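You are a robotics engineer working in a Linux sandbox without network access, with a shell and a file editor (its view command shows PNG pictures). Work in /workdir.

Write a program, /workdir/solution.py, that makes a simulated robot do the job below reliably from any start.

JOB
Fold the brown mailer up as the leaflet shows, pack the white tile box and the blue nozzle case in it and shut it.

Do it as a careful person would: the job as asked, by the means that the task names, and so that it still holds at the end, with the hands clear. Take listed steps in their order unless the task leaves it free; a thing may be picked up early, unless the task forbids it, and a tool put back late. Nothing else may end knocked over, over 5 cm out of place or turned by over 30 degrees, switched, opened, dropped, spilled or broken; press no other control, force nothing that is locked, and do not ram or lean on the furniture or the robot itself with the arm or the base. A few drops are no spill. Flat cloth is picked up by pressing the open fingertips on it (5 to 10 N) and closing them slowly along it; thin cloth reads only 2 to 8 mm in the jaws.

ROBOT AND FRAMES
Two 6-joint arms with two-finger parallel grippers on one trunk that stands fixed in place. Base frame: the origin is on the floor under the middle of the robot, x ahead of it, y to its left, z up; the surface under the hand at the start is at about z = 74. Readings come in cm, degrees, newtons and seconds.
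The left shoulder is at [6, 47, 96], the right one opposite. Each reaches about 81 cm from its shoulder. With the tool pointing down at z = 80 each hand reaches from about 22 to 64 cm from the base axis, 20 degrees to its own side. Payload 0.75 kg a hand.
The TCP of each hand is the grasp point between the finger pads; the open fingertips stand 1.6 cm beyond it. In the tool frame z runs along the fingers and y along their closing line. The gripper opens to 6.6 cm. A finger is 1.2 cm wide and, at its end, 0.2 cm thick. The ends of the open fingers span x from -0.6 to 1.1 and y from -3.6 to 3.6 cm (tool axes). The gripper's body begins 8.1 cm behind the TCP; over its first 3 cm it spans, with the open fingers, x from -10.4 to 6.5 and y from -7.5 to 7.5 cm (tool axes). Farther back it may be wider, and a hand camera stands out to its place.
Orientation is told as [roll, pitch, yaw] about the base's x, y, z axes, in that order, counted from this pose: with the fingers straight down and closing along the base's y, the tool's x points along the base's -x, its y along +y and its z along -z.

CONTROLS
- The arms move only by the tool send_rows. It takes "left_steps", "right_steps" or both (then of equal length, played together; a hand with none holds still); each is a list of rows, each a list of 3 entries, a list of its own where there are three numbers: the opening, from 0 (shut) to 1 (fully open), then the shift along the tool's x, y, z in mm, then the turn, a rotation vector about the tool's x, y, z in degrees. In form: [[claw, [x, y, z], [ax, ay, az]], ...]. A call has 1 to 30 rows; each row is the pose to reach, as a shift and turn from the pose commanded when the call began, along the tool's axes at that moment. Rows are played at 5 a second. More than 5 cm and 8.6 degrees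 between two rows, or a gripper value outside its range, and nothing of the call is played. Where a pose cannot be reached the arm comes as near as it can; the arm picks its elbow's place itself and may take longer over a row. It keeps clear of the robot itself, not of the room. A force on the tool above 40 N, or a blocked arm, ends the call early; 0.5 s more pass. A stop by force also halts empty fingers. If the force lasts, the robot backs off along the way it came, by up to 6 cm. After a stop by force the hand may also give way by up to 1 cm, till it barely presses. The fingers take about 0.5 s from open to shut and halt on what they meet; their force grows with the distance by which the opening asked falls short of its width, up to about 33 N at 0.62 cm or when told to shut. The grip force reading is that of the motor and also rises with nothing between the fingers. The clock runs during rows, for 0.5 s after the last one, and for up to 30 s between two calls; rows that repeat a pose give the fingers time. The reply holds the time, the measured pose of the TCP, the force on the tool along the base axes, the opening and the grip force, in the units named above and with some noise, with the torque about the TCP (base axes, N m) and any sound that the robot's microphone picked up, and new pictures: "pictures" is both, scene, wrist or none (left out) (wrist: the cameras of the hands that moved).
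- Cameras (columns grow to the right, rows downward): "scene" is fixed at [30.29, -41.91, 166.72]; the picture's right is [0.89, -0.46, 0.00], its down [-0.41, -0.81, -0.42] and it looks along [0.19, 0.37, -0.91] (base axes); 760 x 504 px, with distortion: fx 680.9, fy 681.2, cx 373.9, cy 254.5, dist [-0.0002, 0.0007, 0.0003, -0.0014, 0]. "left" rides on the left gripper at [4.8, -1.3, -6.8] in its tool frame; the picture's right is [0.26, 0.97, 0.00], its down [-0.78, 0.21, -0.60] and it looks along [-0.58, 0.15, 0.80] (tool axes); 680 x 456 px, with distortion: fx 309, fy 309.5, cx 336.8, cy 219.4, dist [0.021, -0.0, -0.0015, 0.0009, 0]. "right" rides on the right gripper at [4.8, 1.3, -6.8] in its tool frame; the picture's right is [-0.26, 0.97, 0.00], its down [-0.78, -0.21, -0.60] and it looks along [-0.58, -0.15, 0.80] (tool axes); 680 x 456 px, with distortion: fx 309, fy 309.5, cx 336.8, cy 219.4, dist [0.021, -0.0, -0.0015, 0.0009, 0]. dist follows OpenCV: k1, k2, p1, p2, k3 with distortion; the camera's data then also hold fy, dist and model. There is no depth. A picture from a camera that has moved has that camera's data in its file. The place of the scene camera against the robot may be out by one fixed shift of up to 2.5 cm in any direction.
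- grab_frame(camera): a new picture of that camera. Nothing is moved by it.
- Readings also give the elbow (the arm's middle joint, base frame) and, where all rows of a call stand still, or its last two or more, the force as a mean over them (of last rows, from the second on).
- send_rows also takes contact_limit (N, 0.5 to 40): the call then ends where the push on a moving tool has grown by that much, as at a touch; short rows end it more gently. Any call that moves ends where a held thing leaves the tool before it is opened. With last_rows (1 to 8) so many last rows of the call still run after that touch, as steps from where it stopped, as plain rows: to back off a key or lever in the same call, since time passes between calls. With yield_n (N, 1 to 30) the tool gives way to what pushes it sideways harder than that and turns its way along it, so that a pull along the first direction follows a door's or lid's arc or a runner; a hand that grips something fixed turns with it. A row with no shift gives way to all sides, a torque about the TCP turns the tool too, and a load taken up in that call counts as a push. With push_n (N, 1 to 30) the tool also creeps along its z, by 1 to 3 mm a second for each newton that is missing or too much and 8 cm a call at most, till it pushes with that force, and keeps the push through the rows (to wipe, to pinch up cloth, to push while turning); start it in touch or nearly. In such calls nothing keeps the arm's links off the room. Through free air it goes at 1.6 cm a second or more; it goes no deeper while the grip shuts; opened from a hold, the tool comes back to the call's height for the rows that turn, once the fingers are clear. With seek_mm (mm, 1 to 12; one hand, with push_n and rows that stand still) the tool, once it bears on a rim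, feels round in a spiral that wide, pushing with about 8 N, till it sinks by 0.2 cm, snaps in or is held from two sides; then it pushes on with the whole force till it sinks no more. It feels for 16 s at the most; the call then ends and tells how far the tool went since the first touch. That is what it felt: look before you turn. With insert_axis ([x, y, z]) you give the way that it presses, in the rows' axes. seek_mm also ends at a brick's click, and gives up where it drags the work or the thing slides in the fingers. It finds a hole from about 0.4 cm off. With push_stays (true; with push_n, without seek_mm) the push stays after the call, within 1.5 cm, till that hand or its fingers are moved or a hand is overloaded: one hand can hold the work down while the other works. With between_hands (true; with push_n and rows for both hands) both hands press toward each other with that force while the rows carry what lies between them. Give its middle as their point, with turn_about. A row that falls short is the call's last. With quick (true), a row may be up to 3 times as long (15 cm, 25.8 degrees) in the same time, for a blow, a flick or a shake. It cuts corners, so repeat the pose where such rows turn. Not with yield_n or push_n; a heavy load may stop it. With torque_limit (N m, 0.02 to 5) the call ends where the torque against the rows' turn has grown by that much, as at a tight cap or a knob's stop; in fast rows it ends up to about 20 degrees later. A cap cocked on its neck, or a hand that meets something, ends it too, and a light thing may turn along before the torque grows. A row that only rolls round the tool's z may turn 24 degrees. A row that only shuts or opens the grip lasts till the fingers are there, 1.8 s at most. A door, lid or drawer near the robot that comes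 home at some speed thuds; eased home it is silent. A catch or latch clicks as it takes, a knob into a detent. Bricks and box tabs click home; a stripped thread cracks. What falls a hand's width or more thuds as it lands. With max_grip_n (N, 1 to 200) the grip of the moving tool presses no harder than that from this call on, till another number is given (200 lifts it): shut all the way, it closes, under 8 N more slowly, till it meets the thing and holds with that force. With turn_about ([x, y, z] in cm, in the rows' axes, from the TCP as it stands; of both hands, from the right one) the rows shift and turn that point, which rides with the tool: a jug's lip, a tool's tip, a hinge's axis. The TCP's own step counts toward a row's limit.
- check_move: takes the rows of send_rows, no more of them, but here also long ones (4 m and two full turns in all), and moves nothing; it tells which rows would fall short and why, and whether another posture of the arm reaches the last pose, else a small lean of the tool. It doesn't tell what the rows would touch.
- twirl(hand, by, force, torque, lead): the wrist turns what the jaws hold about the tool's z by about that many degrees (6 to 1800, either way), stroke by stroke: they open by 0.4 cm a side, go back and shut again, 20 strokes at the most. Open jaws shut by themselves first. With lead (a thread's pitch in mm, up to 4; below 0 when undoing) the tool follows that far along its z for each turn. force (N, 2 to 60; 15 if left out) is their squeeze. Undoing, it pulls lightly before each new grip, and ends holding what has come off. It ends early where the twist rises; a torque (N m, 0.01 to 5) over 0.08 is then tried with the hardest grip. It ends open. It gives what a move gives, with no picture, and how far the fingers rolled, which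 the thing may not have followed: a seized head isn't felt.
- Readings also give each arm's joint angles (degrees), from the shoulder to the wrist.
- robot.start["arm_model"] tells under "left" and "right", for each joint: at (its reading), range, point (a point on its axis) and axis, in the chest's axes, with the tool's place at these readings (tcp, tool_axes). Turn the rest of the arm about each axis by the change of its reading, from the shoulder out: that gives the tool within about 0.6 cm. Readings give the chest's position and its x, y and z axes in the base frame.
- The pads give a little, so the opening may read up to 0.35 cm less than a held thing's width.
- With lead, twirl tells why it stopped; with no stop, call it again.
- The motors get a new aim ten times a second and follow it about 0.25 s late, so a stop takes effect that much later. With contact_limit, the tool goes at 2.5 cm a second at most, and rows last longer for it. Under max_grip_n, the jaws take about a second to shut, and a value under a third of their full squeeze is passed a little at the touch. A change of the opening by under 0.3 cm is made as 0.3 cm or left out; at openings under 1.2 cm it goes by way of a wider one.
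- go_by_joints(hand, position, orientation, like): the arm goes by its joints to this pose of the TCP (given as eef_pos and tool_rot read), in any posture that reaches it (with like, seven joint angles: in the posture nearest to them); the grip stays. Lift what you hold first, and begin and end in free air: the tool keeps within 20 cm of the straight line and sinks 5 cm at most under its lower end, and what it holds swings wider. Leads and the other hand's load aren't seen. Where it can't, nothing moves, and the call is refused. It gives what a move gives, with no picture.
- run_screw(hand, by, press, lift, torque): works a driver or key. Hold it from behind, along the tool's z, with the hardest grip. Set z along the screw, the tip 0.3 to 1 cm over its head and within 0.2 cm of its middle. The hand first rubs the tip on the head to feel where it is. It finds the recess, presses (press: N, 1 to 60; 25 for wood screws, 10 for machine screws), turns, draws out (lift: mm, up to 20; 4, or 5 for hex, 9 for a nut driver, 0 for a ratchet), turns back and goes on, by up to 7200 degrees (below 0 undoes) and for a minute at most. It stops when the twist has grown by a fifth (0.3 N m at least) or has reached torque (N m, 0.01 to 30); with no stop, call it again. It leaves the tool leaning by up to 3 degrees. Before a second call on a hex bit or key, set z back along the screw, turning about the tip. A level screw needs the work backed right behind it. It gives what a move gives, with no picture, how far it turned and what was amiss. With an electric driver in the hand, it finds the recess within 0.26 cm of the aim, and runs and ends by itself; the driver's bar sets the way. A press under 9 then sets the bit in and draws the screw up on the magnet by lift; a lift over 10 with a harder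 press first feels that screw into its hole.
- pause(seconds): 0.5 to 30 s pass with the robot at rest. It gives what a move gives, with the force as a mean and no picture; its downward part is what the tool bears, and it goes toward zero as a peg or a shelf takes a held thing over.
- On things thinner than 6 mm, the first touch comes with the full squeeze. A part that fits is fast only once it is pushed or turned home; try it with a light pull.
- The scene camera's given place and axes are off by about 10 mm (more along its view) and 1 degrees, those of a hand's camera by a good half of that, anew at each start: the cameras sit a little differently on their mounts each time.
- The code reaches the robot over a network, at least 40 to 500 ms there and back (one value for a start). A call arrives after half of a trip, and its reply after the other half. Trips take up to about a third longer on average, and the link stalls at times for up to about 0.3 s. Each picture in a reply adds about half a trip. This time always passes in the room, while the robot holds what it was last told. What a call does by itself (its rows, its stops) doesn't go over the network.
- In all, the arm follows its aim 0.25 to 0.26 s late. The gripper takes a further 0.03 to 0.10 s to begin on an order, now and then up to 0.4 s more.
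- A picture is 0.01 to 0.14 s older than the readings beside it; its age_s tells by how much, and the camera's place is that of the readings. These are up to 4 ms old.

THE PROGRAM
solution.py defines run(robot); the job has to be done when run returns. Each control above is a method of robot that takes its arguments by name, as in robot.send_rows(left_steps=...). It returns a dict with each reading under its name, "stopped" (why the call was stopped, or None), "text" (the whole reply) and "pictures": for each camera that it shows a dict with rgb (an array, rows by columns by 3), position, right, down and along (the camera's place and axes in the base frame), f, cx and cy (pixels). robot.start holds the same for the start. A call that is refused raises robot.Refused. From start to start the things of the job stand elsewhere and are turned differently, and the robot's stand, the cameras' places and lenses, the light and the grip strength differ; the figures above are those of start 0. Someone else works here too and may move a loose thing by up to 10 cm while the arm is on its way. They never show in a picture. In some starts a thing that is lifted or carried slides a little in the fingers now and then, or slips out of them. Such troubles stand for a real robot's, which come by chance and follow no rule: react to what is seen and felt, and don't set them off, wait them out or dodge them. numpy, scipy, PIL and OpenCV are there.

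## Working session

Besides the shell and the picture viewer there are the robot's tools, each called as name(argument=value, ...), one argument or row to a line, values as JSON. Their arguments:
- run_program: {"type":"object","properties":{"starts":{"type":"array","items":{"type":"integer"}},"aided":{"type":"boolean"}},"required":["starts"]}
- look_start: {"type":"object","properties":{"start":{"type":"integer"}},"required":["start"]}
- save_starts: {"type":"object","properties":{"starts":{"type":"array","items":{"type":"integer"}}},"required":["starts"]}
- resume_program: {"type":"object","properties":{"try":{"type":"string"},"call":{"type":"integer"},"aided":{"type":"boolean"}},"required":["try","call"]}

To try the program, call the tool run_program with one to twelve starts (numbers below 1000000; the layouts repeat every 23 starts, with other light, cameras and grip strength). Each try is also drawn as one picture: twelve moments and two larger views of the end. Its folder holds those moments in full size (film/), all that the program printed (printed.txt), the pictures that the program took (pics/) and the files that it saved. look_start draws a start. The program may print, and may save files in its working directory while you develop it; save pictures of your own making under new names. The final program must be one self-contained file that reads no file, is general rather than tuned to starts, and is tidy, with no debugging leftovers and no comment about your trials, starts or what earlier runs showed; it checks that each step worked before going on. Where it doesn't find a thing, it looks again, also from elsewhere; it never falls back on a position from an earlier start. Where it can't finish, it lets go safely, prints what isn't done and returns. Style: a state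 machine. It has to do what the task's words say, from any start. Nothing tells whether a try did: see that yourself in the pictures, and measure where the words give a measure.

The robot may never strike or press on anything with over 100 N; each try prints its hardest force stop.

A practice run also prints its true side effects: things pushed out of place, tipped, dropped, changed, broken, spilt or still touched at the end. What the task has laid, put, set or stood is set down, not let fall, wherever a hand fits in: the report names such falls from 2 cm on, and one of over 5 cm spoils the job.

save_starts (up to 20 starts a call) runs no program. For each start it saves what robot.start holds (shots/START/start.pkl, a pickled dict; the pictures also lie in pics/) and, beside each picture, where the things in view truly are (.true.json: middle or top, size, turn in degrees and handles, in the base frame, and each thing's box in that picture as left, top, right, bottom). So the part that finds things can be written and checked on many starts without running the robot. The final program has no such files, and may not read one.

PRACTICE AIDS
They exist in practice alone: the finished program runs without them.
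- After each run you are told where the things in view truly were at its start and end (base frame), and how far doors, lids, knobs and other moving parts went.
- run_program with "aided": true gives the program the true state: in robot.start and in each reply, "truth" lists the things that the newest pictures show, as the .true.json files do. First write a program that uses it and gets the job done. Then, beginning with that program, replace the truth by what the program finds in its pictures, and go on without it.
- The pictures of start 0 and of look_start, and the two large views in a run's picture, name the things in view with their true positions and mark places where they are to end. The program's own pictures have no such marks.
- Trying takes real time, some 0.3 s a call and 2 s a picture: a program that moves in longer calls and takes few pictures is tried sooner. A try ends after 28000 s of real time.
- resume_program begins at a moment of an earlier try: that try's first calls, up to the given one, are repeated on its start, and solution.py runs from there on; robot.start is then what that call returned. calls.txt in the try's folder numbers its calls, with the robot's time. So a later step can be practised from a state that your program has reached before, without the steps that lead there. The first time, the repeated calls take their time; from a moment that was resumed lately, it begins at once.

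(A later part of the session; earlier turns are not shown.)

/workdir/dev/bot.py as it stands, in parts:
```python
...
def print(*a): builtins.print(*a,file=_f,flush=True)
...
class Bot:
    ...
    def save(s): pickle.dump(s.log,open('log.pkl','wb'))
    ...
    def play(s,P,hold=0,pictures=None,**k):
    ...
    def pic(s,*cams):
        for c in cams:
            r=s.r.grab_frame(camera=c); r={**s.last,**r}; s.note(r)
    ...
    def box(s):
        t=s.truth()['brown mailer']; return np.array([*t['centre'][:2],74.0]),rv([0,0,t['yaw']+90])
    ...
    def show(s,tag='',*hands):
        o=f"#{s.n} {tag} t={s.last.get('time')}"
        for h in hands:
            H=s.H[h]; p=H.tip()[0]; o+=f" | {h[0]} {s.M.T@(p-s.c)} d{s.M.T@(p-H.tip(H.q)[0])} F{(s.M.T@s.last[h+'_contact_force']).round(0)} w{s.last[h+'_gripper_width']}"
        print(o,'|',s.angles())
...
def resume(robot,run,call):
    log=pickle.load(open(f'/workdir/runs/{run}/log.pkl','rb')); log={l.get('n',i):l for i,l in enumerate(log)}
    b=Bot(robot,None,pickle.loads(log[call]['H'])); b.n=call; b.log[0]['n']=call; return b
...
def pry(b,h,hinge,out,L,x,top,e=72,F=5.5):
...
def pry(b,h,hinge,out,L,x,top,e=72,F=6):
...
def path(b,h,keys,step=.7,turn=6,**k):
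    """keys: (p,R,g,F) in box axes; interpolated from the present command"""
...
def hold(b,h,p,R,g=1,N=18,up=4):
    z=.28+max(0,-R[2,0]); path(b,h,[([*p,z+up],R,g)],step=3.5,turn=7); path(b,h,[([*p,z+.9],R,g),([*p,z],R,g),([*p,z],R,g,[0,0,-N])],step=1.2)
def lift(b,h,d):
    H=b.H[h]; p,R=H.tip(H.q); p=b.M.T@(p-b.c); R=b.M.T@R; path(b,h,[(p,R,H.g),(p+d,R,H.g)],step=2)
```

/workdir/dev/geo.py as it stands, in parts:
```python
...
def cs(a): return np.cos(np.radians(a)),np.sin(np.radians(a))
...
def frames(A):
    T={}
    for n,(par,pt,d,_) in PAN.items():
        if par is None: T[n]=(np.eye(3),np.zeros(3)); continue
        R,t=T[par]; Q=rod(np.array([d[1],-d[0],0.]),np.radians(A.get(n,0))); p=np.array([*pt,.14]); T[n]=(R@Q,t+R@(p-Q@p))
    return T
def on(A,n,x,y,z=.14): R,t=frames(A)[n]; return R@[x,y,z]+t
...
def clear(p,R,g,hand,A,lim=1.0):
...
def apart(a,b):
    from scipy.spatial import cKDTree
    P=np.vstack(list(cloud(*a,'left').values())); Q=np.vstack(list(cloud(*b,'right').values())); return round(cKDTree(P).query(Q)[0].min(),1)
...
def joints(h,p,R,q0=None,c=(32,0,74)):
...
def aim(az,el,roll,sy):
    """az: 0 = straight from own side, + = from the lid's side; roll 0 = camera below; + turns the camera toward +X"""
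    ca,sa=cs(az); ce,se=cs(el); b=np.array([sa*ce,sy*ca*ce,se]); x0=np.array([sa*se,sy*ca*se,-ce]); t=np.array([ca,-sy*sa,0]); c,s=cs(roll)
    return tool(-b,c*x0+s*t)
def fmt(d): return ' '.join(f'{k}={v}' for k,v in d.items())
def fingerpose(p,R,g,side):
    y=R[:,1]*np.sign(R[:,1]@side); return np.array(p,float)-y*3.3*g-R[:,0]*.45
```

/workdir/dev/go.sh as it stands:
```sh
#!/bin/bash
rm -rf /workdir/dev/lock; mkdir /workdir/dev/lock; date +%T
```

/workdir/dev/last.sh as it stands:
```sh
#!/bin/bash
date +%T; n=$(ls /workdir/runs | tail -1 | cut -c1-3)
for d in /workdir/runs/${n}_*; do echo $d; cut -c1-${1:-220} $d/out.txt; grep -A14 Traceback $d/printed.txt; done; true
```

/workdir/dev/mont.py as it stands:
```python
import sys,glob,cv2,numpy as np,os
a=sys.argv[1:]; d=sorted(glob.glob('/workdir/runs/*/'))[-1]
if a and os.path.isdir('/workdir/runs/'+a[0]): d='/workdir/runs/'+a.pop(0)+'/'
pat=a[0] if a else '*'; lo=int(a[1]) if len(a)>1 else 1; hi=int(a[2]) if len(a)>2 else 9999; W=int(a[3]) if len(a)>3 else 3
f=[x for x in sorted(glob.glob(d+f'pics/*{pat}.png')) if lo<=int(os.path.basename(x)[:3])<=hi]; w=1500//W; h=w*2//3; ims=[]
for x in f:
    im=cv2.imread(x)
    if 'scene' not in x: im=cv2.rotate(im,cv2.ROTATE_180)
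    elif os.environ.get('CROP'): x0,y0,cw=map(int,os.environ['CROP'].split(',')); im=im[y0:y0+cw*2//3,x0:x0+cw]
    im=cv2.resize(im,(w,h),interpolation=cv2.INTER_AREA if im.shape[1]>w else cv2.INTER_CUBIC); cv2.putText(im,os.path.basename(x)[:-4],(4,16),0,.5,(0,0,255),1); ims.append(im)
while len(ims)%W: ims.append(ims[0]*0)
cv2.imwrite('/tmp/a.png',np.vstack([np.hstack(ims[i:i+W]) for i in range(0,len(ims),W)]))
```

```bash
cd /workdir/dev; cat > /tmp/t.py <<'E'
import sys; sys.path.insert(0,'/workdir/dev')
from geo import *
def st(o,t,ear=None): 
    e=max(45,o) if ear is None else ear
    return {'B':49,'F':54,'rO':o,'rP':t*.52,'rI':t*.48,'rBE':e,'rFE':e,'lBE':45,'lFE':45}
H=(np.array([0,4.5,.28]),aim(0,55,0,1),1)
print('holder',fmt(clear(*H,'left',st(0,0))),joints('left',*H[:2])[0])
q=None
for roll in(-90,90):
  q=None
  print('roll',roll)
  for o,t,el,y in((0,30,72,20.9),(0,40,55,19.5),(15,35,45,18),(45,35,45,17),(70,40,58,16.5),(92,45,75,16.5)):
    A=st(o,t); R=aim(0,el,roll,-1); n=frames(A)['rI'][0]@[0,0,-1]; p=fingerpose(on(A,'rI',0,-y,0),R,1,n)
    q,e1,e2=joints('right',p,R,q); print(o,t,el,p,q.round(0),round(e1+e2,1),fmt(clear(p,R,1,'right',A)),'apart',apart(H,(p,R,1)))
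  for o,t,el,g in((45,15,40,.3),(70,35,50,.4),(90,60,62,.6),(92,90,70,.62),(92,130,80,.5),(91,160,88,.3),(90,180,90,.14)):
    A=st(o,t); R=aim(0,el,roll,-1); up=np.array([0,cs(el)[1],cs(el)[0]]); p=fingerpose(on(A,'rI',0,-18.1,0),R,g,up)
    q,e1,e2=joints('right',p,R,q); print(o,t,el,p,q.round(0),round(e1+e2,1),fmt(clear(p,R,g,'right',A)),'apart',apart(H,(p,R,g)))
E
python3 /tmp/t.py
```

```text
holder tip+/B=0.6 tip-/F=0.6 f+/table=0.7 f+/B=0.7 f+/lBE=-0.5 f-/table=0.7 f-/F=0.7 f-/lFE=-0.7 [  49.21   36.52  108.61   73.24   23.01 -107.2 ]
roll -90
0 30 72 [  0.45 -17.03   4.12] [ 41.  21. 120.  28.  30.  18.] 0.0 tip-/rI=-0.0 apart 14.9
0 40 55 [  0.45 -15.81   4.99] [ 35.  21. 126.  71.  30. -27.] 0.0 tip-/rI=-0.3 f-/rI=-0.4 apart 16.7
15 35 45 [  0.45 -14.42   6.55] [ 33.  21. 128.  88.  36. -45.] 0.0 tip-/rI=0.0 f-/rI=0.1 apart 15.4
45 35 45 [  0.45 -11.08   9.23] [ 38.  19. 124.  82.  34. -32.] 0.0 tip-/rI=-0.0 f-/rI=0.8 apart 11.3
70 40 58 [ 0.45 -7.26  9.65] [ 47.  21. 111.  44.  32.  12.] 0.0 tip-/rI=-0.0 apart 7.1
92 45 75 [ 0.45 -3.71  8.75] [55. 30. 90. 12. 48. 48.] 0.0 tip-/rI=0.0 apart 2.0
45 15 40 [  0.45 -15.31   6.76] [ 30.  23. 131.  94.  42. -54.] 0.0 tip+/rI=-0.2 f+/rI=-0.2 apart 18.3
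70 35 50 [  0.45 -10.81   8.63] [ 40.  19. 121.  71.  31. -21.] 0.0 tip+/rI=-0.1 f+/rI=0.7 apart 13.0
90 60 62 [ 0.45 -7.2   7.5 ] [ 48.  24. 109.  37.  31.  19.] 0.0 tip+/rI=-0.0 tip-/rO=0.6 tip-/rP=0.6 apart 8.3
92 90 70 [ 0.45 -6.53  6.01] [ 51.  28. 102.  21.  36.  35.] 0.0 tip+/rI=-0.0 tip-/rO=0.2 tip-/rP=0.5 f-/rO=0.8 f-/rP=0.8 apart 5.4
92 130 80 [ 0.45 -6.79  4.28] [54. 33. 95.  8. 44. 48.] 0.0 tip+/rI=0.0 tip-/rO=0.1 f+/rI=0.9 f-/rO=0.4 f-/rP=0.7 apart 3.1
91 160 88 [ 0.45 -7.44  3.48] [56. 36. 89.  1. 53. 55.] 0.0 tip+/rI=-0.0 tip-/rO=0.0 f+/rI=0.4 f-/rO=0.1 f-/rP=0.3 f-/rI=0.8 apart 2.4
90 180 90 [ 0.45 -7.98  3.2 ] [56. 37. 89.  0. 54. 56.] 0.0 tip+/rO=0.7 tip+/rI=-0.0 tip-/rO=-0.0 tip-/rI=0.6 f+/rO=0.7 f+/rP=0.1 f+/rI=-0.0 f-/rO=-0.0 f-/rP=0.1 f-/rI=0.6 apart 2.5
roll 90
0 30 72 [ -0.45 -17.03   4.12] [  42.   20.  121.   28.   29. -161.] 0.0 tip+/rI=-0.0 apart 14.9
0 40 55 [ -0.45 -15.81   4.99] [  36.   20.  128.   72.   29. -175.] 33.2 tip+/rI=-0.3 f+/rI=-0.4 apart 16.7
15 35 45 [ -0.45 -14.42   6.55] [  34.   21.  130.   90.   36. -175.] 50.9 tip+/rI=0.0 f+/rI=0.1 apart 15.4
45 35 45 [ -0.45 -11.08   9.23] [  39.   18.  125.   83.   33. -175.] 38.3 tip+/rI=-0.0 f+/rI=0.8 apart 11.3
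70 40 58 [-0.45 -7.26  9.65] [  48.   20.  112.   44.   30. -168.] 0.0 tip+/rI=-0.0 apart 7.1
92 45 75 [-0.45 -3.71  8.75] [  56.   29.   92.   11.   47. -131.] 0.0 tip+/rI=0.0 apart 2.0
45 15 40 [ -0.45 -15.31   6.76] [  31.   22.  132.   96.   41. -175.] 60.5 tip-/rI=-0.2 f-/rI=-0.2 apart 18.3
70 35 50 [ -0.45 -10.81   8.63] [  41.   18.  123.   73.   30. -175.] 26.4 tip-/rI=-0.1 f-/rI=0.7 apart 13.0
90 60 62 [-0.45 -7.2   7.5 ] [  49.   23.  110.   38.   30. -161.] 0.0 tip+/rO=0.6 tip+/rP=0.6 tip-/rI=-0.0 apart 8.3
92 90 70 [-0.45 -6.53  6.01] [  52.   27.  103.   21.   35. -144.] 0.0 tip+/rO=0.2 tip+/rP=0.5 tip-/rI=-0.0 f+/rO=0.8 f+/rP=0.8 apart 5.4
92 130 80 [-0.45 -6.79  4.28] [  55.   32.   96.    8.   44. -131.] 0.0 tip+/rO=0.1 tip-/rI=0.0 f+/rO=0.4 f+/rP=0.7 f-/rI=0.9 apart 3.1
91 160 88 [-0.45 -7.44  3.48] [  57.   36.   91.    1.   52. -124.] 0.0 tip+/rO=0.0 tip-/rI=-0.0 f+/rO=0.1 f+/rP=0.3 f+/rI=0.8 f-/rI=0.4 apart 2.4
90 180 90 [-0.45 -7.98  3.2 ] [  57.   36.   90.   -0.   53. -123.] 0.0 tip+/rO=-0.0 tip+/rI=0.6 tip-/rO=0.7 tip-/rI=-0.0 f+/rO=-0.0 f+/rP=0.1 f+/rI=0.6 f-/rO=0.7 f-/rP=0.1 f-/rI=-0.0 apart 2.5
```

```bash
cd /workdir/dev; cat > /tmp/t.py <<'E'
import sys; sys.path.insert(0,'/workdir/dev')
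from geo import *
for az,el,roll in((0,40,0),(10,45,0),(-15,40,0),(20,40,0),(0,50,-45)):
  print(az,el,roll); q=None
  for ph,off in((17,1.2),(17,0),(50,0),(90,0),(110,0)):
    A={'B':49,'F':54,'rBE':ph}; R=aim(az,el,roll,-1); p=on(A,'rBE',7.7,-11,-.25-off)-R[:,0]*.45
    q,e1,e2=joints('right',p,R,q); print(' ',ph,p,q.round(0),round(e1+e2,1),fmt(clear(p,R,0,'right',A)))
E
python3 /tmp/t.py
```

```text
0 40 0
  17 [  7.13 -11.04   2.37] [  30.   38.  111.   90.   41. -138.] 0.0 tip+/rBE=0.2 tip-/rBE=0.6 f+/rBE=-0.3 f-/rBE=0.4
  17 [  6.27 -10.69   3.12] [  32.   36.  113.   91.   41. -138.] 0.0 tip+/rBE=-0.9 tip-/rBE=-0.6 f+/rBE=-0.2 f-/rBE=-0.7
  50 [ 5.1  -9.94  4.14] [  33.   34.  115.   92.   40. -137.] 0.0 tip+/rBE=-0.5 tip-/rBE=-0.2 f+/rBE=-0.2 f-/rBE=-0.2
  90 [ 4.38 -8.1   4.76] [  36.   33.  114.   93.   38. -135.] 0.0 tip+/rBE=-0.1 tip-/rBE=-0.1 f+/rBE=0.6 f-/rBE=0.6
  110 [ 4.42 -7.05  4.73] [  38.   34.  112.   93.   37. -134.] 0.0 tip+/rBE=0.0 tip-/rBE=-0.1 f+/rBE=1.0 f-/rBE=0.8
10 45 0
  17 [  7.08 -11.02   2.35] [  30.   39.  104.   71.   44. -127.] 0.0 tip+/rBE=0.2 tip-/rBE=0.6 f+/rBE=-0.3 f-/rBE=0.3
  17 [  6.21 -10.67   3.1 ] [  31.   37.  106.   72.   44. -126.] 0.0 tip+/rBE=-0.9 tip-/rBE=-0.6 f+/rBE=-0.2 f-/rBE=-0.8
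  50 [ 5.05 -9.91  4.11] [  33.   35.  108.   72.   43. -125.] 0.0 tip+/rBE=-0.5 tip-/rBE=-0.3 f+/rBE=0.1 f-/rBE=0.1
  90 [ 4.33 -8.08  4.74] [  36.   34.  107.   72.   42. -122.] 0.0 tip+/rBE=-0.1 tip-/rBE=-0.2 f+/rBE=0.5 f-/rBE=0.4
  110 [ 4.36 -7.03  4.7 ] [  37.   35.  105.   72.   41. -121.] 0.0 tip+/rBE=-0.0 tip-/rBE=-0.1 f+/rBE=0.8 f-/rBE=0.5
-15 40 0
  17 [  7.21 -11.05   2.37] [  35.   35.  119.  116.   33. -149.] 0.0 tip+/rBE=0.1 tip-/rBE=0.6 f+/rBE=-0.7 f-/rBE=0.2
  17 [  6.34 -10.7    3.12] [  36.   33.  121.  117.   33. -149.] 0.0 tip+/rBE=-0.8 tip-/rBE=-0.6 f+/rBE=0.0 f-/rBE=-0.6
  50 [ 5.18 -9.95  4.14] [  38.   31.  122.  119.   32. -149.] 0.0 tip+/rBE=-0.6 tip-/rBE=-0.2 f+/rBE=-0.3 f-/rBE=-0.3
  90 [ 4.46 -8.11  4.76] [  41.   30.  121.  120.   29. -147.] 0.0 tip+/rBE=-0.2 tip-/rBE=-0.1 f+/rBE=0.6 f-/rBE=0.6
  110 [ 4.49 -7.06  4.73] [  42.   31.  119.  120.   28. -146.] 0.0 tip+/rBE=0.0 tip-/rBE=-0.0 f-/rBE=1.0
20 40 0
  17 [  7.03 -11.06   2.37] [  28.   44.   98.   67.   55. -131.] 0.0 tip+/rBE=0.3 tip-/rBE=0.7 f+/rBE=0.1 f-/rBE=0.5
  17 [  6.17 -10.71   3.12] [  29.   42.  100.   68.   55. -131.] 0.0 tip+/rBE=-0.9 tip-/rBE=-0.5 f+/rBE=-0.8 f-/rBE=-0.6
  50 [ 5.   -9.96  4.14] [  30.   39.  102.   69.   54. -130.] 0.0 tip+/rBE=-0.3 tip-/rBE=-0.2 f+/rBE=0.1 f-/rBE=0.1
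  90 [ 4.28 -8.12  4.76] [  33.   39.  101.   69.   53. -128.] 0.0 tip+/rBE=-0.1 tip-/rBE=-0.2 f+/rBE=0.6 f-/rBE=0.4
  110 [ 4.32 -7.07  4.73] [  34.   40.   99.   69.   53. -127.] 0.0 tip+/rBE=0.1 tip-/rBE=-0.1 f+/rBE=0.9 f-/rBE=0.5 rail/rW=0.6
0 50 -45
  17 [  7.45 -11.09   2.23] [ 33.  36. 108.  72.  34. -73.] 0.0 tip+/rBE=0.5 f+/rBE=0.1 f-/rBE=0.9
  17 [  6.59 -10.74   2.98] [ 35.  34. 110.  73.  34. -73.] 0.0 tip+/rBE=-0.6 tip-/rBE=-0.1 f+/rBE=-0.2 f-/rBE=-0.2
  50 [ 5.42 -9.98  4.  ] [ 36.  32. 111.  73.  33. -71.] 0.0 tip+/rBE=-0.4 tip-/rBE=0.1 f+/rBE=-0.4 f-/rBE=0.2
  90 [ 4.7  -8.15  4.62] [ 39.  31. 110.  72.  32. -67.] 0.0 tip+/rBE=-0.2 tip-/rBE=-0.0 f+/rBE=0.3 f-/rBE=0.6
  110 [ 4.74 -7.1   4.59] [ 40.  32. 108.  71.  31. -65.] 0.0 tip+/rBE=-0.1 tip-/rBE=-0.1 f+/rBE=0.6 f-/rBE=0.7
```

```bash
cd /workdir; cat > solution.py <<'E'
import sys; sys.path.insert(0,'/workdir/dev')
from bot import *
def run(robot):
    b=resume(robot,'019_start11',24); b.c,b.M=b.box(); h='right'
    try: body(b,robot,h)
    finally: b.save()
def body(b,robot,h):
    def ear(ph,off,d=(0,0,0)):
        A={'B':49,'rBE':ph}; R=aim(15,42,0,-1); return on(A,'rBE',7.7,-11,-.35-off)-R[:,0]*.45+d,R,0
    p,R,g=ear(17,1.3,(0,-4,3)); path(b,h,[(p,R,1)],step=2.5); path(b,h,[(p,R,0),ear(17,1.3,(0,-2,0)),ear(17,1.3)],step=1.5)
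    path(b,h,[ear(a,0) for a in(30,50,70,90)],step=.6); b.show('ear',h)
    path(b,h,[ear(60,0),ear(40,1),ear(40,1,(0,-4,3))],step=1.5); b.show('ear off',h)
    lift(b,'left',[0,0,3]); b.c,b.M=b.box(); hold(b,'left',[0,4],aim(0,55,0,1),.7,up=3)
    R=aim(0,72,-90,-1); path(b,h,[([2.5,-18,7],R,1)],step=3)
    pry(b,h,[2.3,-14.8,0],[0,-1,0],6.25,R[:,0],25); b.pic('scene')
    def st(o,t): return {'rO':o,'rP':t*.52,'rI':t*.48}
    def pad(o,t,el,y,N):
        A=st(o,t); R=aim(0,el,-90,-1); n=frames(A)['rI'][0]@[0,0,-1]; return fingerpose(on(A,'rI',0,-y,0),R,1,n),R,1,-n*N
    R=aim(0,45,-90,-1); f=lambda p:(fingerpose(p,R,1,[0,0,-1]),R,1)
    path(b,h,[f([1,-22.3,1.5]),f([0,-22,.35]),f([0,-19.5,.35])]); b.show('under',h)
    for a in((15,30,45,18,.7),(45,35,45,17,1.2),(70,40,58,16.5,1.5),(92,45,72,16.5,1.5)):
        path(b,h,[pad(*a)]); b.show(f'pad {a[0]}',h)
    b.pic('scene')
    path(b,h,[pad(70,35,58,17,0),pad(40,20,45,17,0)],step=1.5); p,R,g,F=pad(40,20,45,17,0); path(b,h,[(p-R[:,2]*7,R,1)],step=2); b.show('out',h); b.pic('scene')
    def roll(o,t,el,g,N=0,off=0):
        A=st(o,t); R=aim(0,el,-90,-1); up=np.array([0,cs(el)[1],cs(el)[0]]); n=frames(A)['rI'][0]@[0,0,-1]
        return fingerpose(on(A,'rI',0,-18.1,-off),R,g,up),R,g,-n*N
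    p,R,g,F=roll(45,18,40,.3,0,1.5); path(b,h,[(p+[0,-5,1],R,.3),(p,R,.3)],step=1.5); b.show('behind',h)
    for a in((70,35,50,.4,1),(90,60,62,.6,1.5),(92,90,70,.62,1.5),(92,130,80,.5,1),(91,160,88,.3,0)):
        path(b,h,[roll(*a)],step=.5); b.show(f'roll {a[1]}',h)
    b.pic('scene')
    path(b,h,[roll(90,180,90,.14)]*3,step=.3); b.show('roll 180',h)
    H=b.H[h]; b.play({h:[(H.q,.08)]},hold=3,max_grip_n=15); b.show('squeeze',h); b.pic('scene','right')
    b.play({h:[(H.q,.4)]},hold=3); b.show('open',h); lift(b,h,[0,0,7]); b.show('up',h); b.pic('scene','right')
E
sed -i 's/^        if r\[.stopped.\]: print(.!!.,r\[.stopped.\]); break$/        ex=[l for l in r["text"].split("\\n") if not l.startswith(("time","left_","right_","chest","left joints","right joints","stops so far"))]\n        if ex: print("  !!",ex)\n        if r["stopped"]: break/' dev/bot.py; grep -n -A12 "^def frows" dev/bot.py; dev/go.sh
```

```text
117:def frows(b,h,seq,**k):
118-    """seq: list of (way point, force in box axes); one row each"""
119-    H=b.H[h]; r=None
120-    for i in range(0,len(seq),30):
121-        p,R=H.cmd; rows=[]
122-        for w,F in seq[i:i+30]:
123-            q=H.ik(w[0]-1.6*w[1][:,2],w[1],H.q); H.F=b.M@np.array(F,float); H.g=w[2]; H.cmd=p2,R2=H.step(q); rows.append([float(H.g),(10*R.T@(p2-p)).tolist(),lg(R.T@R2).tolist()])
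124-        r=b.note(b.r.send_rows(**{h+'_steps':rows},**k))
125-        ex=[l for l in r["text"].split("\n") if not l.startswith(("time","left_","right_","chest","left joints","right joints","stops so far"))]
126-        if ex: print("  !!",ex)
127-        if r["stopped"]: break
128-    return r
129-def finger(b,p,z,x,g,side):
09:22:23
```

resume_program(
  try="019_start11",
  call=24,
  aided=true,
)

```text
start 11: the program ran to its end; ended at 154 s after 48 calls; force stops 0; side effects: lab mailer is still touched; lab mailer right inner is still touched; picture: runs/021_start11/film.png
truly, at the start (base frame, cm): brown mailer middle [32.0, 5.1, 74.1], turned -94.0 degrees; white tile box middle [40.5, 28.8, 74.8], turned -66.0 degrees; brown mailer inside top [32.4, 5.1, 74.3], turned -94.0 degrees; blue nozzle case middle [42.2, -24.0, 74.9], turned -121.0 degrees; brown mailer right inner wall middle [30.8, -13.0, 74.1], turned to -0.0 degrees (shut 90.0, open 0.0); brown mailer right wall top middle [31.0, -9.7, 74.1], turned to -0.0 degrees (shut 90.0, open 0.0); brown mailer left inner wall middle [33.2, 23.1, 74.1], turned to -0.0 degrees (shut 90.0, open 0.0); brown mailer right outer wall middle [31.2, -6.3, 74.1], turned to -0.0 degrees (shut 90.0, open 0.0); brown mailer right back ear middle [38.9, -5.4, 74.1], turned to 0.0 degrees (shut 90.0, open 0.0); brown mailer left wall top middle [33.0, 19.8, 74.1], turned to -0.0 degrees (shut 90.0, open 0.0); brown mailer left back ear middle [40.2, 14.6, 74.1], turned to 0.0 degrees (shut 90.0, open 0.0); brown mailer left outer wall middle [32.8, 16.5, 74.1], turned to -0.0 degrees (shut 90.0, open 0.0); brown mailer right front ear middle [23.8, -4.4, 74.1], turned to -0.0 degrees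 (shut 90.0, open 0.0); brown mailer left lid wing middle [47.8, 13.5, 74.1], turned to 0.0 degrees (shut 90.0, open 0.0); brown mailer right lid wing middle [46.5, -5.3, 74.1], turned to 0.0 degrees (shut 90.0, open 0.0); brown mailer back wall middle [39.7, 4.6, 74.1], turned to -0.0 degrees (shut 90.0, open 0.0)
truly, at the end (base frame, cm): brown mailer middle [32.7, 5.3, 74.1], turned -91.0 degrees; white tile box middle [40.5, 28.8, 74.8], turned -66.0 degrees; brown mailer inside top [33.1, 5.3, 74.3], turned -91.0 degrees; blue nozzle case middle [42.2, -24.0, 74.9], turned -121.0 degrees; brown mailer right inner wall middle [32.6, -0.9, 83.6], turned to 5.0 degrees (shut 90.0, open 0.0); brown mailer right wall top middle [32.6, -1.8, 80.5], turned to 3.1 degrees (shut 90.0, open 0.0); brown mailer left outer wall middle [32.9, 16.7, 74.2], turned to 0.4 degrees (shut 90.0, open 0.0); brown mailer left back ear middle [39.9, 15.2, 75.8], turned to 0.0 degrees (shut 90.0, open 0.0); brown mailer right outer wall middle [32.5, -2.5, 77.2], turned to 100.0 degrees (shut 90.0, open 0.0); brown mailer back wall middle [39.8, 5.2, 75.9], turned to 35.6 degrees (shut 90.0, open 0.0); brown mailer left front ear middle [25.4, 15.5, 74.2], turned to 0.1 degrees (shut 90.0, open 0.0); brown mailer front wall middle [25.0, 5.5, 74.2], turned to 0.0 degrees (shut 90.0, open 0.0); brown mailer left wall top middle [33.0, 20.1, 74.2], turned to -0.0 degrees (shut 90.0, open 0.0); brown mailer right back ear middle [38.4, -2.4, 77.4], turned to 102.1 degrees (shut 90.0, open 0.0); brown mailer left inner wall middle [33.1, 23.4, 74.2], turned to -0.0 degrees (shut 90.0, open 0.0); brown mailer right lid wing middle [45.7, -4.3, 80.3], turned to 1.3 degrees (shut 90.0, open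 0.0)
truly, parts that move: brown mailer right inner wall turns from 90 (shut) to 0 (open) degrees: -0 at the start, -38.6 to 14.5 on the way, 5 at the end; brown mailer right wall top turns from 90 (shut) to 0 (open) degrees: -0 at the start, -14.1 to 10.5 on the way, 3.1 at the end; brown mailer left inner wall turns from 90 (shut) to 0 (open) degrees: -0 at the start, -0 to -0 on the way, -0 at the end; brown mailer right outer wall turns from 90 (shut) to 0 (open) degrees: -0 at the start, -0.1 to 125.5 on the way, 100 at the end; brown mailer right back ear turns from 90 (shut) to 0 (open) degrees: 0 at the start, 0 to 150.3 on the way, 102.1 at the end; brown mailer left wall top turns from 90 (shut) to 0 (open) degrees: -0 at the start, -0 to -0 on the way, -0 at the end; brown mailer left back ear turns from 90 (shut) to 0 (open) degrees: 0 at the start, 0 to 0 on the way, 0 at the end; brown mailer left outer wall turns from 90 (shut) to 0 (open) degrees: -0 at the start, -0 to 0.5 on the way, 0.4 at the end
```

```bash
cd /workdir; dev/last.sh; python3 dev/mont.py scene 1 999 3
```

```text
09:29:41
/workdir/runs/021_start11
#27 ear t=56.3 | r [ 4.32 -8.23  4.81] d[ 0.02 -0.03  0.06] F[-2. -5. -0.] w0.0 | box[32.5, 5.4, 74.2] -92.0 t0 RBE=94 RLW=1 BW=49 L=-1
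#28 ear off t=58.9 | r [  5.93 -14.87   6.26] d[-0.05  0.09 -0.04] F[ 8.  7. -9.] w0.0 | box[32.5, 5.4, 74.2] -92.0 t0 RBE=46 RLW=1 BW=48
#34 edge t=75.1 | r [  2.94 -16.57   2.75] d[0.19 1.26 0.69] F[ 7.  0. -9.] w6.59 | box[32.6, 5.3, 74.1] -91.0 t0 RIW=-39 RWT=-14 ROW=34 RBE=46 BW=48 RLW=1
#35 off t=77.1 | r [  2.8  -18.66   2.37] d[ 0.05 -0.05  0.18] F[ 7.  6. -8.] w6.59 | box[32.6, 5.3, 74.1] -91.0 t0 RIW=-17 RWT=-1 BW=48 ROW=13 RBE=46
#37 edge t=82.9 | r [  2.5  -16.61   2.51] d[-0.25  1.21  0.45] F[  3.  -3. -10.] w6.59 | box[32.6, 5.3, 74.1] -91.0 t0 RIW=-34 RWT=-9 ROW=31 RBE=46 BW=48 RLW=1
#38 off t=84.8 | r [  2.58 -18.63   2.19] d[-0.17 -0.02 -0.01] F[ 7.  8. -7.] w6.59 | box[32.6, 5.3, 74.1] -91.0 t0 RIW=-16 BW=48 ROW=13 RBE=46
#40 edge t=90.7 | r [  2.35 -16.44   2.62] d[-0.4   1.39  0.56] F[ 2. -2. -8.] w6.59 | box[32.6, 5.3, 74.1] -91.0 t0 RIW=-32 RWT=-7 ROW=31 RBE=46 BW=48 RLW=1
#41 off t=92.6 | r [  2.61 -18.61   2.24] d[-0.13  0.    0.04] F[ 8.  8. -7.] w6.59 | box[32.6, 5.3, 74.1] -91.0 t0 RIW=-15 BW=48 ROW=14 RBE=46
#43 edge t=98.6 | r [  2.27 -16.14   2.84] d[-0.47  1.68  0.78] F[ 7.  3. -8.] w6.59 | box[32.6, 5.3, 74.1] -91.0 t0 RIW=-32 RWT=-8 ROW=34 RBE=46 BW=48 RLW=1
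#44 off t=100.5 | r [  2.56 -18.62   2.32] d[-0.18 -0.    0.12] F[ 7.  9. -8.] w6.59 | box[32.6, 5.3, 74.1] -91.0 t0 RIW=-15 BW=48 ROW=15 RBE=46
#46 edge t=106.4 | r [  2.22 -16.33   2.61] d[-0.53  1.5   0.55] F[ 2. -3. -8.] w6.59 | box[32.6, 5.3, 74.1] -91.0 t0 RIW=-28 RWT=-6 ROW=30 RBE=46 BW=48 RLW=1
#47 off t=108.4 | r [  2.65 -18.58   2.27] d[-0.1   0.03  0.08] F[ 7.  7. -7.] w6.59 | box[32.6, 5.3, 74.1] -91.0 t0 RIW=-15 BW=48 ROW=15 RBE=46
#49 under t=112.5 | r [  0.75 -17.05   2.85] d[0.31 0.12 0.17] F[-3. -3.  5.] w6.59 | box[32.6, 5.3, 74.1] -91.0 t0 RIW=-15 ROW=16 BW=48 RBE=46
#50 pad 15 t=114.9 | r [  0.67 -14.34   6.61] d[0.22 0.27 0.26] F[ 2.  1. -8.] w6.59 | box[32.6, 5.3, 74.1] -91.0 t0 RIW=-6 RWT=6 ROW=31 BW=48 RBE=46 RLW=1
#51 pad 45 t=117.2 | r [  0.54 -10.92   9.56] d[0.09 0.16 0.33] F[ 3. -1. -9.] w6.59 | box[32.6, 5.3, 74.1] -91.0 t0 RIW=-5 RWT=6 ROW=57 BW=42 RBE=62 RLW=1
#52 pad 70 t=119.3 | r [ 0.39 -7.08  9.67] d[-0.06  0.19  0.02] F[ -5. -10.   2.] w6.59 | box[32.7, 5.3, 74.1] -91.0 t0 RIW=-7 RWT=6 ROW=80 BW=41 RBE=82 RLW=1
#53 pad 92 t=121.5 | r [ 0.35 -3.63  8.85] d[-0.1   0.14 -0.07] F[ -7. -13.   1.] w6.59 | box[32.7, 5.3, 74.1] -91.0 t0 RIW=-7 RWT=5 ROW=102 BW=42 RBE=106 L=-1
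#56 out t=126.2 | r [  0.4  -17.16  13.56] d[-0.05 -0.04  0.12] F[ 6.  7. -7.] w6.59 | box[32.7, 5.3, 74.1] -91.0 t0 RIW=-12 BW=42 RWT=1 L=-1 ROW=50
#58 behind t=129.8 | r [  0.48 -16.36   6.38] d[0.03 0.13 0.21] F[-5. -5.  4.] w2.03 | box[32.7, 5.3, 74.1] -91.0 t0 RIW=-12 RWT=2 BW=42 ROW=55 RBE=60
#59 roll 35 t=133.4 | r [  0.44 -10.75   8.96] d[-0.01  0.06  0.34] F[-0. -3. -5.] w2.57 | box[32.7, 5.3, 74.1] -91.0 t0 RIW=-8 RWT=4 ROW=86 BW=42 RBE=86 RLW=1
#60 roll 60 t=136.5 | r [ 0.45 -7.18  7.57] d[-0.    0.02  0.07] F[-4. -8.  3.] w4.06 | box[32.7, 5.3, 74.1] -91.0 t0 RIW=-1 RWT=9 ROW=109 RBE=116 BW=42 RLW=1
#61 roll 90 t=138.3 | r [ 0.53 -6.49  6.37] d[0.08 0.05 0.36] F[-6. -9.  4.] w4.06 | box[32.7, 5.3, 74.1] -91.0 t0 RWT=10 RIW=14 ROW=115 RBE=130 BW=41 RLW=1
#62 roll 130 t=140.1 | r [ 0.65 -6.37  5.24] d[0.2  0.42 0.96] F[-6. -7.  7.] w3.31 | box[32.7, 5.3, 74.1] -91.0 t0 RWT=3 ROW=126 RIW=2 RBE=150 BW=38 RLW=1
#63 roll 160 t=141.7 | r [ 0.8  -7.42  3.84] d[0.35 0.02 0.36] F[ -6. -13.   4.] w1.95 | box[32.7, 5.3, 74.1] -91.0 t0 RWT=1 ROW=121 RIW=2 RBE=140 BW=36 RLW=1
#65 roll 180 t=144.7 | r [ 0.75 -7.97  3.42] d[0.3  0.02 0.22] F[-2. -4.  4.] w0.97 | box[32.7, 5.3, 74.1] -91.0 t0 RWT=1 ROW=112 RIW=2 RBE=119 BW=36 RLW=1
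#66 squeeze t=147.2 | r [ 0.74 -7.95  3.38] d[0.29 0.03 0.18] F[-4. -5.  2.] w0.82 | box[32.7, 5.3, 74.1] -91.0 t0 RWT=2 ROW=111 RIW=2 RBE=118 BW=36 RLW=1
#69 open t=150.4 | r [ 0.8  -8.06  3.32] d[ 0.35 -0.08  0.12] F[-2. -5.  4.] w2.61 | box[32.7, 5.3, 74.1] -91.0 t0 ROW=122 RWT=1 RIW=2 RBE=139 BW=35 RLW=1
#70 up t=152.3 | r [ 0.62 -7.98 10.05] d[ 0.17  0.01 -0.15] F[ 1.  1. -7.] w2.65 | box[32.7, 5.3, 74.1] -91.0 t0 RIW=4 RWT=3 ROW=101 BW=36 RBE=103 RLW=1
```

View /tmp/a.png

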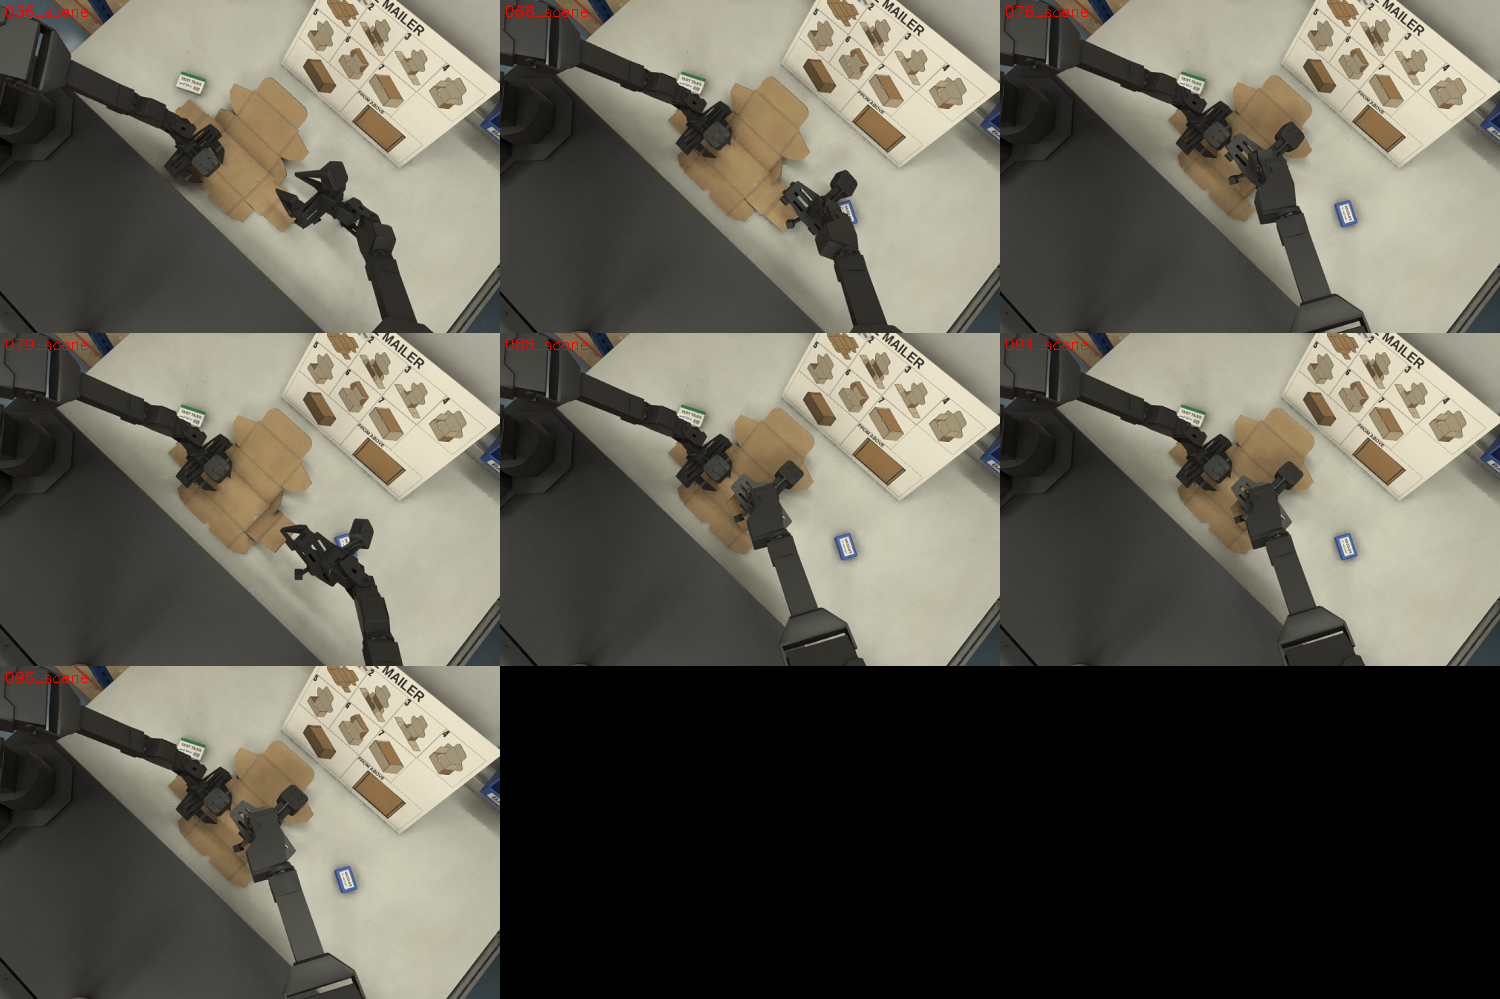

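```bash
cd /workdir/dev; cat > /tmp/t.py <<'E'
import sys; sys.path.insert(0,'/workdir/dev')
from geo import *
def st(o,t,ear=None): 
    e=max(45,o) if ear is None else ear
    return {'B':49,'F':54,'rO':o,'rP':t*.45,'rI':t*.55,'rBE':e,'rFE':e,'lBE':45,'lFE':45}
H=(np.array([0,-10,.6]),aim(0,50,0,1),0)
print('holder',fmt(clear(*H,'left',st(0,0))),joints('left',*H[:2])[0])
def roll(o,t,el,g,a,off=0):
    A=st(o,t); R=aim(0,el,-90,-1); up=np.array([0,cs(el)[1],cs(el)[0]]); return fingerpose(on(A,'rI',0,-15.1-a,-.25-off),R,g,up),R,g,A
q=None
def sh(k):
    global q
    p,R,g,A=roll(*k); q,e1,e2=joints('right',p,R,q); print(k,p,q.round(0),round(e1+e2,1),fmt(clear(p,R,g,'right',A)),'apart',apart(H,(p,R,g)))
p,R,g=fingerpose([2,-21.3,0],aim(0,72,-90,-1),1,[0,-1,0]),aim(0,72,-90,-1),1; print(apart(H,(p,R,g)))
for k in((0,15,45,0,5.3),(0,40,45,0,5),(0,80,45,0,4.5),(0,110,50,0,4.5),(0,120,50,0,4.5)): sh(k)
H=(np.array([0,2.5,.6]),aim(0,52,0,1),0)
print('holder',fmt(clear(*H,'left',st(0,0))),joints('left',*H[:2])[0])
for k in((0,50,45,0,2),(20,55,45,0,2),(50,55,45,0,2),(90,55,45,0,2),(60,50,45,.5,4),(70,80,45,.75,4),(88,90,58,.76,4),(92,130,76,.62,4),(91,160,86,.38,4),(90,180,90,.17,4)): sh(k)
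E
python3 /tmp/t.py
```

```text
holder f+/table=0.9 f-/table=0.9 rail/F=0.9 [ 58.92  51.29  77.98  53.5   24.35 -75.76]
3.8
(0, 15, 45, 0, 5.3) [  0.45 -20.32   1.21] [ 23.  30. 133.  95.  41. -66.] 0.0 tip+/rI=-0.5 tip-/rI=-0.1 f+/rI=0.6 f-/rI=0.6 apart 10.1
(0, 40, 45, 0, 5) [  0.45 -19.15   3.26] [ 25.  26. 133.  92.  40. -59.] 0.0 tip+/rI=-0.3 tip-/rI=0.2 f+/rI=0.5 f-/rI=0.5 apart 9.3
(0, 80, 45, 0, 4.5) [  0.45 -16.14   4.9 ] [ 31.  24. 130.  91.  38. -51.] 0.0 tip+/rI=0.0 tip-/rI=0.3 f+/rI=0.5 apart 6.7
(0, 110, 50, 0, 4.5) [  0.45 -13.69   5.01] [ 36.  23. 126.  82.  32. -37.] 0.0 tip+/rI=0.1 tip-/rI=0.2 apart 3.4
(0, 120, 50, 0, 4.5) [  0.45 -12.91   4.77] [ 37.  24. 125.  83.  31. -37.] 0.0 tip+/rI=0.2 tip-/rI=0.2 apart 2.6
holder f+/table=0.9 f-/table=0.9 rail/lFE=0.8 rail/lBE=0.9 cam/lFE=0.6 [  50.21   37.97  106.42   79.23   23.61 -111.6 ]
(0, 50, 45, 0, 2) [  0.45 -16.63   1.68] [ 30.  30. 130.  98.  38. -61.] 0.0 tip+/rI=-0.3 tip-/rI=0.3 f+/rI=-0.9 f-/rI=0.4 apart 18.9
(20, 55, 45, 0, 2) [  0.45 -15.43   4.53] [ 32.  25. 129.  92.  37. -52.] 0.0 tip+/rI=0.0 tip-/rI=0.3 f+/rI=0.3 f-/rI=1.0 apart 17.9
(50, 55, 45, 0, 2) [  0.45 -12.29   7.49] [ 36.  21. 126.  86.  35. -39.] 0.0 tip+/rI=0.1 tip-/rI=0.3 apart 15.2
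(90, 55, 45, 0, 2) [ 0.45 -6.63  8.32] [ 44.  24. 117.  83.  31. -28.] 0.0 tip+/rI=0.3 tip-/rI=0.2 apart 9.8
(60, 50, 45, 0.5, 4) [  0.45 -11.63   8.81] [ 37.  19. 125.  83.  35. -34.] 0.0 tip+/rI=0.1 apart 12.5
(70, 80, 45, 0.75, 4) [ 0.45 -8.71  7.1 ] [ 41.  24. 120.  87.  32. -36.] 0.0 tip+/rI=0.2 tip-/rO=0.1 tip-/rP=0.3 tip-/rI=1.0 f-/rP=1.0 apart 9.9
(88, 90, 58, 0.76, 4) [ 0.45 -6.27  5.96] [ 48.  27. 110.  50.  28.   6.] 0.0 tip+/rI=0.2 tip-/rO=-0.2 tip-/rP=0.8 f-/rO=0.5 f-/rP=0.6 apart 6.4
(92, 130, 76, 0.62, 4) [ 0.45 -6.29  3.68] [53. 33. 97. 13. 39. 44.] 0.0 tip+/rI=0.3 tip-/rO=-0.1 f-/rO=0.3 f-/rP=0.9 apart 2.3
(91, 160, 86, 0.38, 4) [ 0.45 -7.16  2.69] [55. 37. 91.  3. 49. 53.] 0.0 tip+/rI=0.3 tip-/rO=-0.0 f+/rI=0.6 f-/rO=0.1 f-/rP=0.4 f-/rI=1.0 apart 1.4
(90, 180, 90, 0.17, 4) [ 0.45 -7.84  2.34] [56. 38. 89.  0. 53. 56.] 0.0 tip+/rO=0.9 tip+/rI=0.3 tip-/rFE=1.0 tip-/rBE=1.0 tip-/rO=-0.1 tip-/rI=0.6 f+/rO=0.9 f+/rP=0.4 f+/rI=0.3 f-/rBE=0.9 f-/rO=-0.1 f-/rP=-0.2 f-/rI=0.6 apart 1.6
```

```bash
cd /workdir; grep -n "58.9 s" runs/021_start11/calls.txt; cat > solution.py <<'E'
import sys; sys.path.insert(0,'/workdir/dev')
from bot import *
def run(robot):
    b=resume(robot,'021_start11',28); b.c,b.M=b.box(); h='right'
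    try: body(b,robot,h)
    finally: b.save()
def body(b,robot,h):
    R=aim(0,72,-90,-1); path(b,h,[([2,-19,8],R,1)],step=3)
    lift(b,'left',[0,0,4]); path(b,'left',[([-3,0,5],aim(0,55,0,1),0)],step=3); hold(b,'left',[-.5,-10],aim(0,52,0,1),0,up=3)
    pry(b,h,[2.3,-14.8,0],[0,-1,0],6.25,R[:,0],42)
    def roll(o,t,el,g,a,N=0,off=.25):
        A={'rO':o,'rP':t*.45,'rI':t*.55}; R=aim(0,el,-90,-1); up=np.array([0,cs(el)[1],cs(el)[0]]); n=frames(A)['rI'][0]@[0,0,-1]
        return fingerpose(on(A,'rI',0,-15.1-a,-off),R,g,up),R,g,-n*N
    R=aim(0,55,-90,-1); path(b,h,[([1,-22,8],R,1),([.45,-24,4],aim(0,45,-90,-1),0)],step=2); R=aim(0,45,-90,-1)
    path(b,h,[([.45,-22.3,.8],R,0),([.45,-20.3,.8],R,0)]); b.show('under',h)
    for a in((0,40,45,0,5,.5),(0,80,45,0,4.7,1.5),(0,115,50,0,4.5,2)):
        path(b,h,[roll(*a)]); b.show(f'top {a[1]}',h)
    b.pic('scene')
    path(b,h,[roll(0,80,45,0,4.5),roll(0,45,45,0,4,0,.8)],step=1.2); b.show('back',h)
    lift(b,'left',[0,1,3]); b.c,b.M=b.box(); hold(b,'left',[0,4.5],aim(0,52,0,1),0,up=3)
    for a in((0,50,45,0,2.3,0,.6),(20,55,45,0,2,1),(50,55,45,0,2,1.5),(90,55,45,0,2,1.5),(60,50,45,.5,4,.5),(70,80,45,.75,4,1.5),(88,90,58,.76,4,1.5),(92,130,76,.62,4,1,.1),(91,160,86,.36,4,0,.1)):
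        path(b,h,[roll(*a)],step=.6); b.show(f'roll {a[:2]}',h)
    b.pic('scene')
    path(b,h,[roll(90,180,90,.14,4,0,0)]*3,step=.3); b.show('roll 180',h)
    H=b.H[h]; b.play({h:[(H.q,.08)]},hold=3,max_grip_n=15); b.show('squeeze',h); b.pic('scene','right')
    b.play({h:[(H.q,.4)]},hold=3); b.show('open',h); lift(b,h,[0,0,7]); b.show('up',h); b.pic('scene','right')
E
dev/go.sh
```

```text
28:28 58.9 s send_rows
09:31:46
```

resume_program(
  try="021_start11",
  call=28,
  aided=true,
)

```text
start 11: the program ran to its end; ended at 133 s after 37 calls; force stops 0; side effects: lab mailer is still touched; picture: runs/022_start11/film.png
truly, at the start (base frame, cm): brown mailer middle [32.0, 5.1, 74.1], turned -94.0 degrees; white tile box middle [40.5, 28.8, 74.8], turned -66.0 degrees; brown mailer inside top [32.4, 5.1, 74.3], turned -94.0 degrees; blue nozzle case middle [42.2, -24.0, 74.9], turned -121.0 degrees; brown mailer right inner wall middle [30.8, -13.0, 74.1], turned to -0.0 degrees (shut 90.0, open 0.0); brown mailer right wall top middle [31.0, -9.7, 74.1], turned to -0.0 degrees (shut 90.0, open 0.0); brown mailer left inner wall middle [33.2, 23.1, 74.1], turned to -0.0 degrees (shut 90.0, open 0.0); brown mailer right outer wall middle [31.2, -6.3, 74.1], turned to -0.0 degrees (shut 90.0, open 0.0); brown mailer right back ear middle [38.9, -5.4, 74.1], turned to 0.0 degrees (shut 90.0, open 0.0); brown mailer left wall top middle [33.0, 19.8, 74.1], turned to -0.0 degrees (shut 90.0, open 0.0); brown mailer left back ear middle [40.2, 14.6, 74.1], turned to 0.0 degrees (shut 90.0, open 0.0); brown mailer left outer wall middle [32.8, 16.5, 74.1], turned to -0.0 degrees (shut 90.0, open 0.0); brown mailer right front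 ear middle [23.8, -4.4, 74.1], turned to -0.0 degrees (shut 90.0, open 0.0); brown mailer left lid wing middle [47.8, 13.5, 74.1], turned to 0.0 degrees (shut 90.0, open 0.0); brown mailer right lid wing middle [46.5, -5.3, 74.1], turned to 0.0 degrees (shut 90.0, open 0.0); brown mailer back wall middle [39.7, 4.6, 74.1], turned to -0.0 degrees (shut 90.0, open 0.0)
truly, at the end (base frame, cm): brown mailer middle [32.3, 5.3, 74.1], turned -88.0 degrees; white tile box middle [40.5, 28.8, 74.8], turned -66.0 degrees; brown mailer inside top [32.7, 5.3, 74.3], turned -88.0 degrees; blue nozzle case middle [42.2, -24.0, 74.9], turned -121.0 degrees; brown mailer left outer wall middle [31.8, 16.7, 74.2], turned to 0.1 degrees (shut 90.0, open 0.0); brown mailer left back ear middle [38.5, 15.5, 76.3], turned to 0.0 degrees (shut 90.0, open 0.0); brown mailer back wall middle [39.0, 5.5, 76.4], turned to 47.4 degrees (shut 90.0, open 0.0); brown mailer left front ear middle [24.3, 15.0, 74.2], turned to 0.1 degrees (shut 90.0, open 0.0); brown mailer right back ear middle [38.2, -3.9, 77.3], turned to 46.3 degrees (shut 90.0, open 0.0); brown mailer front wall middle [24.6, 5.0, 74.2], turned to 0.0 degrees (shut 90.0, open 0.0); brown mailer right outer wall middle [32.7, -6.1, 74.2], turned to 0.1 degrees (shut 90.0, open 0.0); brown mailer right lid wing middle [44.4, -3.7, 81.9], turned to 1.3 degrees (shut 90.0, open 0.0); brown mailer right inner wall middle [32.9, -11.6, 76.6], turned to 54.6 degrees (shut 90.0, open 0.0); brown mailer left inner wall middle [31.6, 23.3, 74.2], turned to -0.0 degrees (shut 90.0, open 0.0); brown mailer right wall top middle [32.8, -9.5, 74.2], turned to -0.0 degrees (shut 90.0, open 0.0); brown mailer right front ear middle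 [25.1, -5.0, 74.2], turned to 0.0 degrees (shut 90.0, open 0.0)
truly, parts that move: brown mailer right inner wall turns from 90 (shut) to 0 (open) degrees: -0 at the start, -0 to 105.7 on the way, 54.6 at the end; brown mailer right wall top turns from 90 (shut) to 0 (open) degrees: -0 at the start, -0.1 to 14.7 on the way, -0 at the end; brown mailer left inner wall turns from 90 (shut) to 0 (open) degrees: -0 at the start, -0 to -0 on the way, -0 at the end; brown mailer right outer wall turns from 90 (shut) to 0 (open) degrees: -0 at the start, -0 to 7.6 on the way, 0.1 at the end; brown mailer right back ear turns from 90 (shut) to 0 (open) degrees: 0 at the start, 0 to 93.7 on the way, 46.3 at the end; brown mailer left wall top turns from 90 (shut) to 0 (open) degrees: -0 at the start, -0 to -0 on the way, -0 at the end; brown mailer left back ear turns from 90 (shut) to 0 (open) degrees: 0 at the start, 0 to 0 on the way, 0 at the end; brown mailer left outer wall turns from 90 (shut) to 0 (open) degrees: -0 at the start, -0 to 0.5 on the way, 0.1 at the end
```

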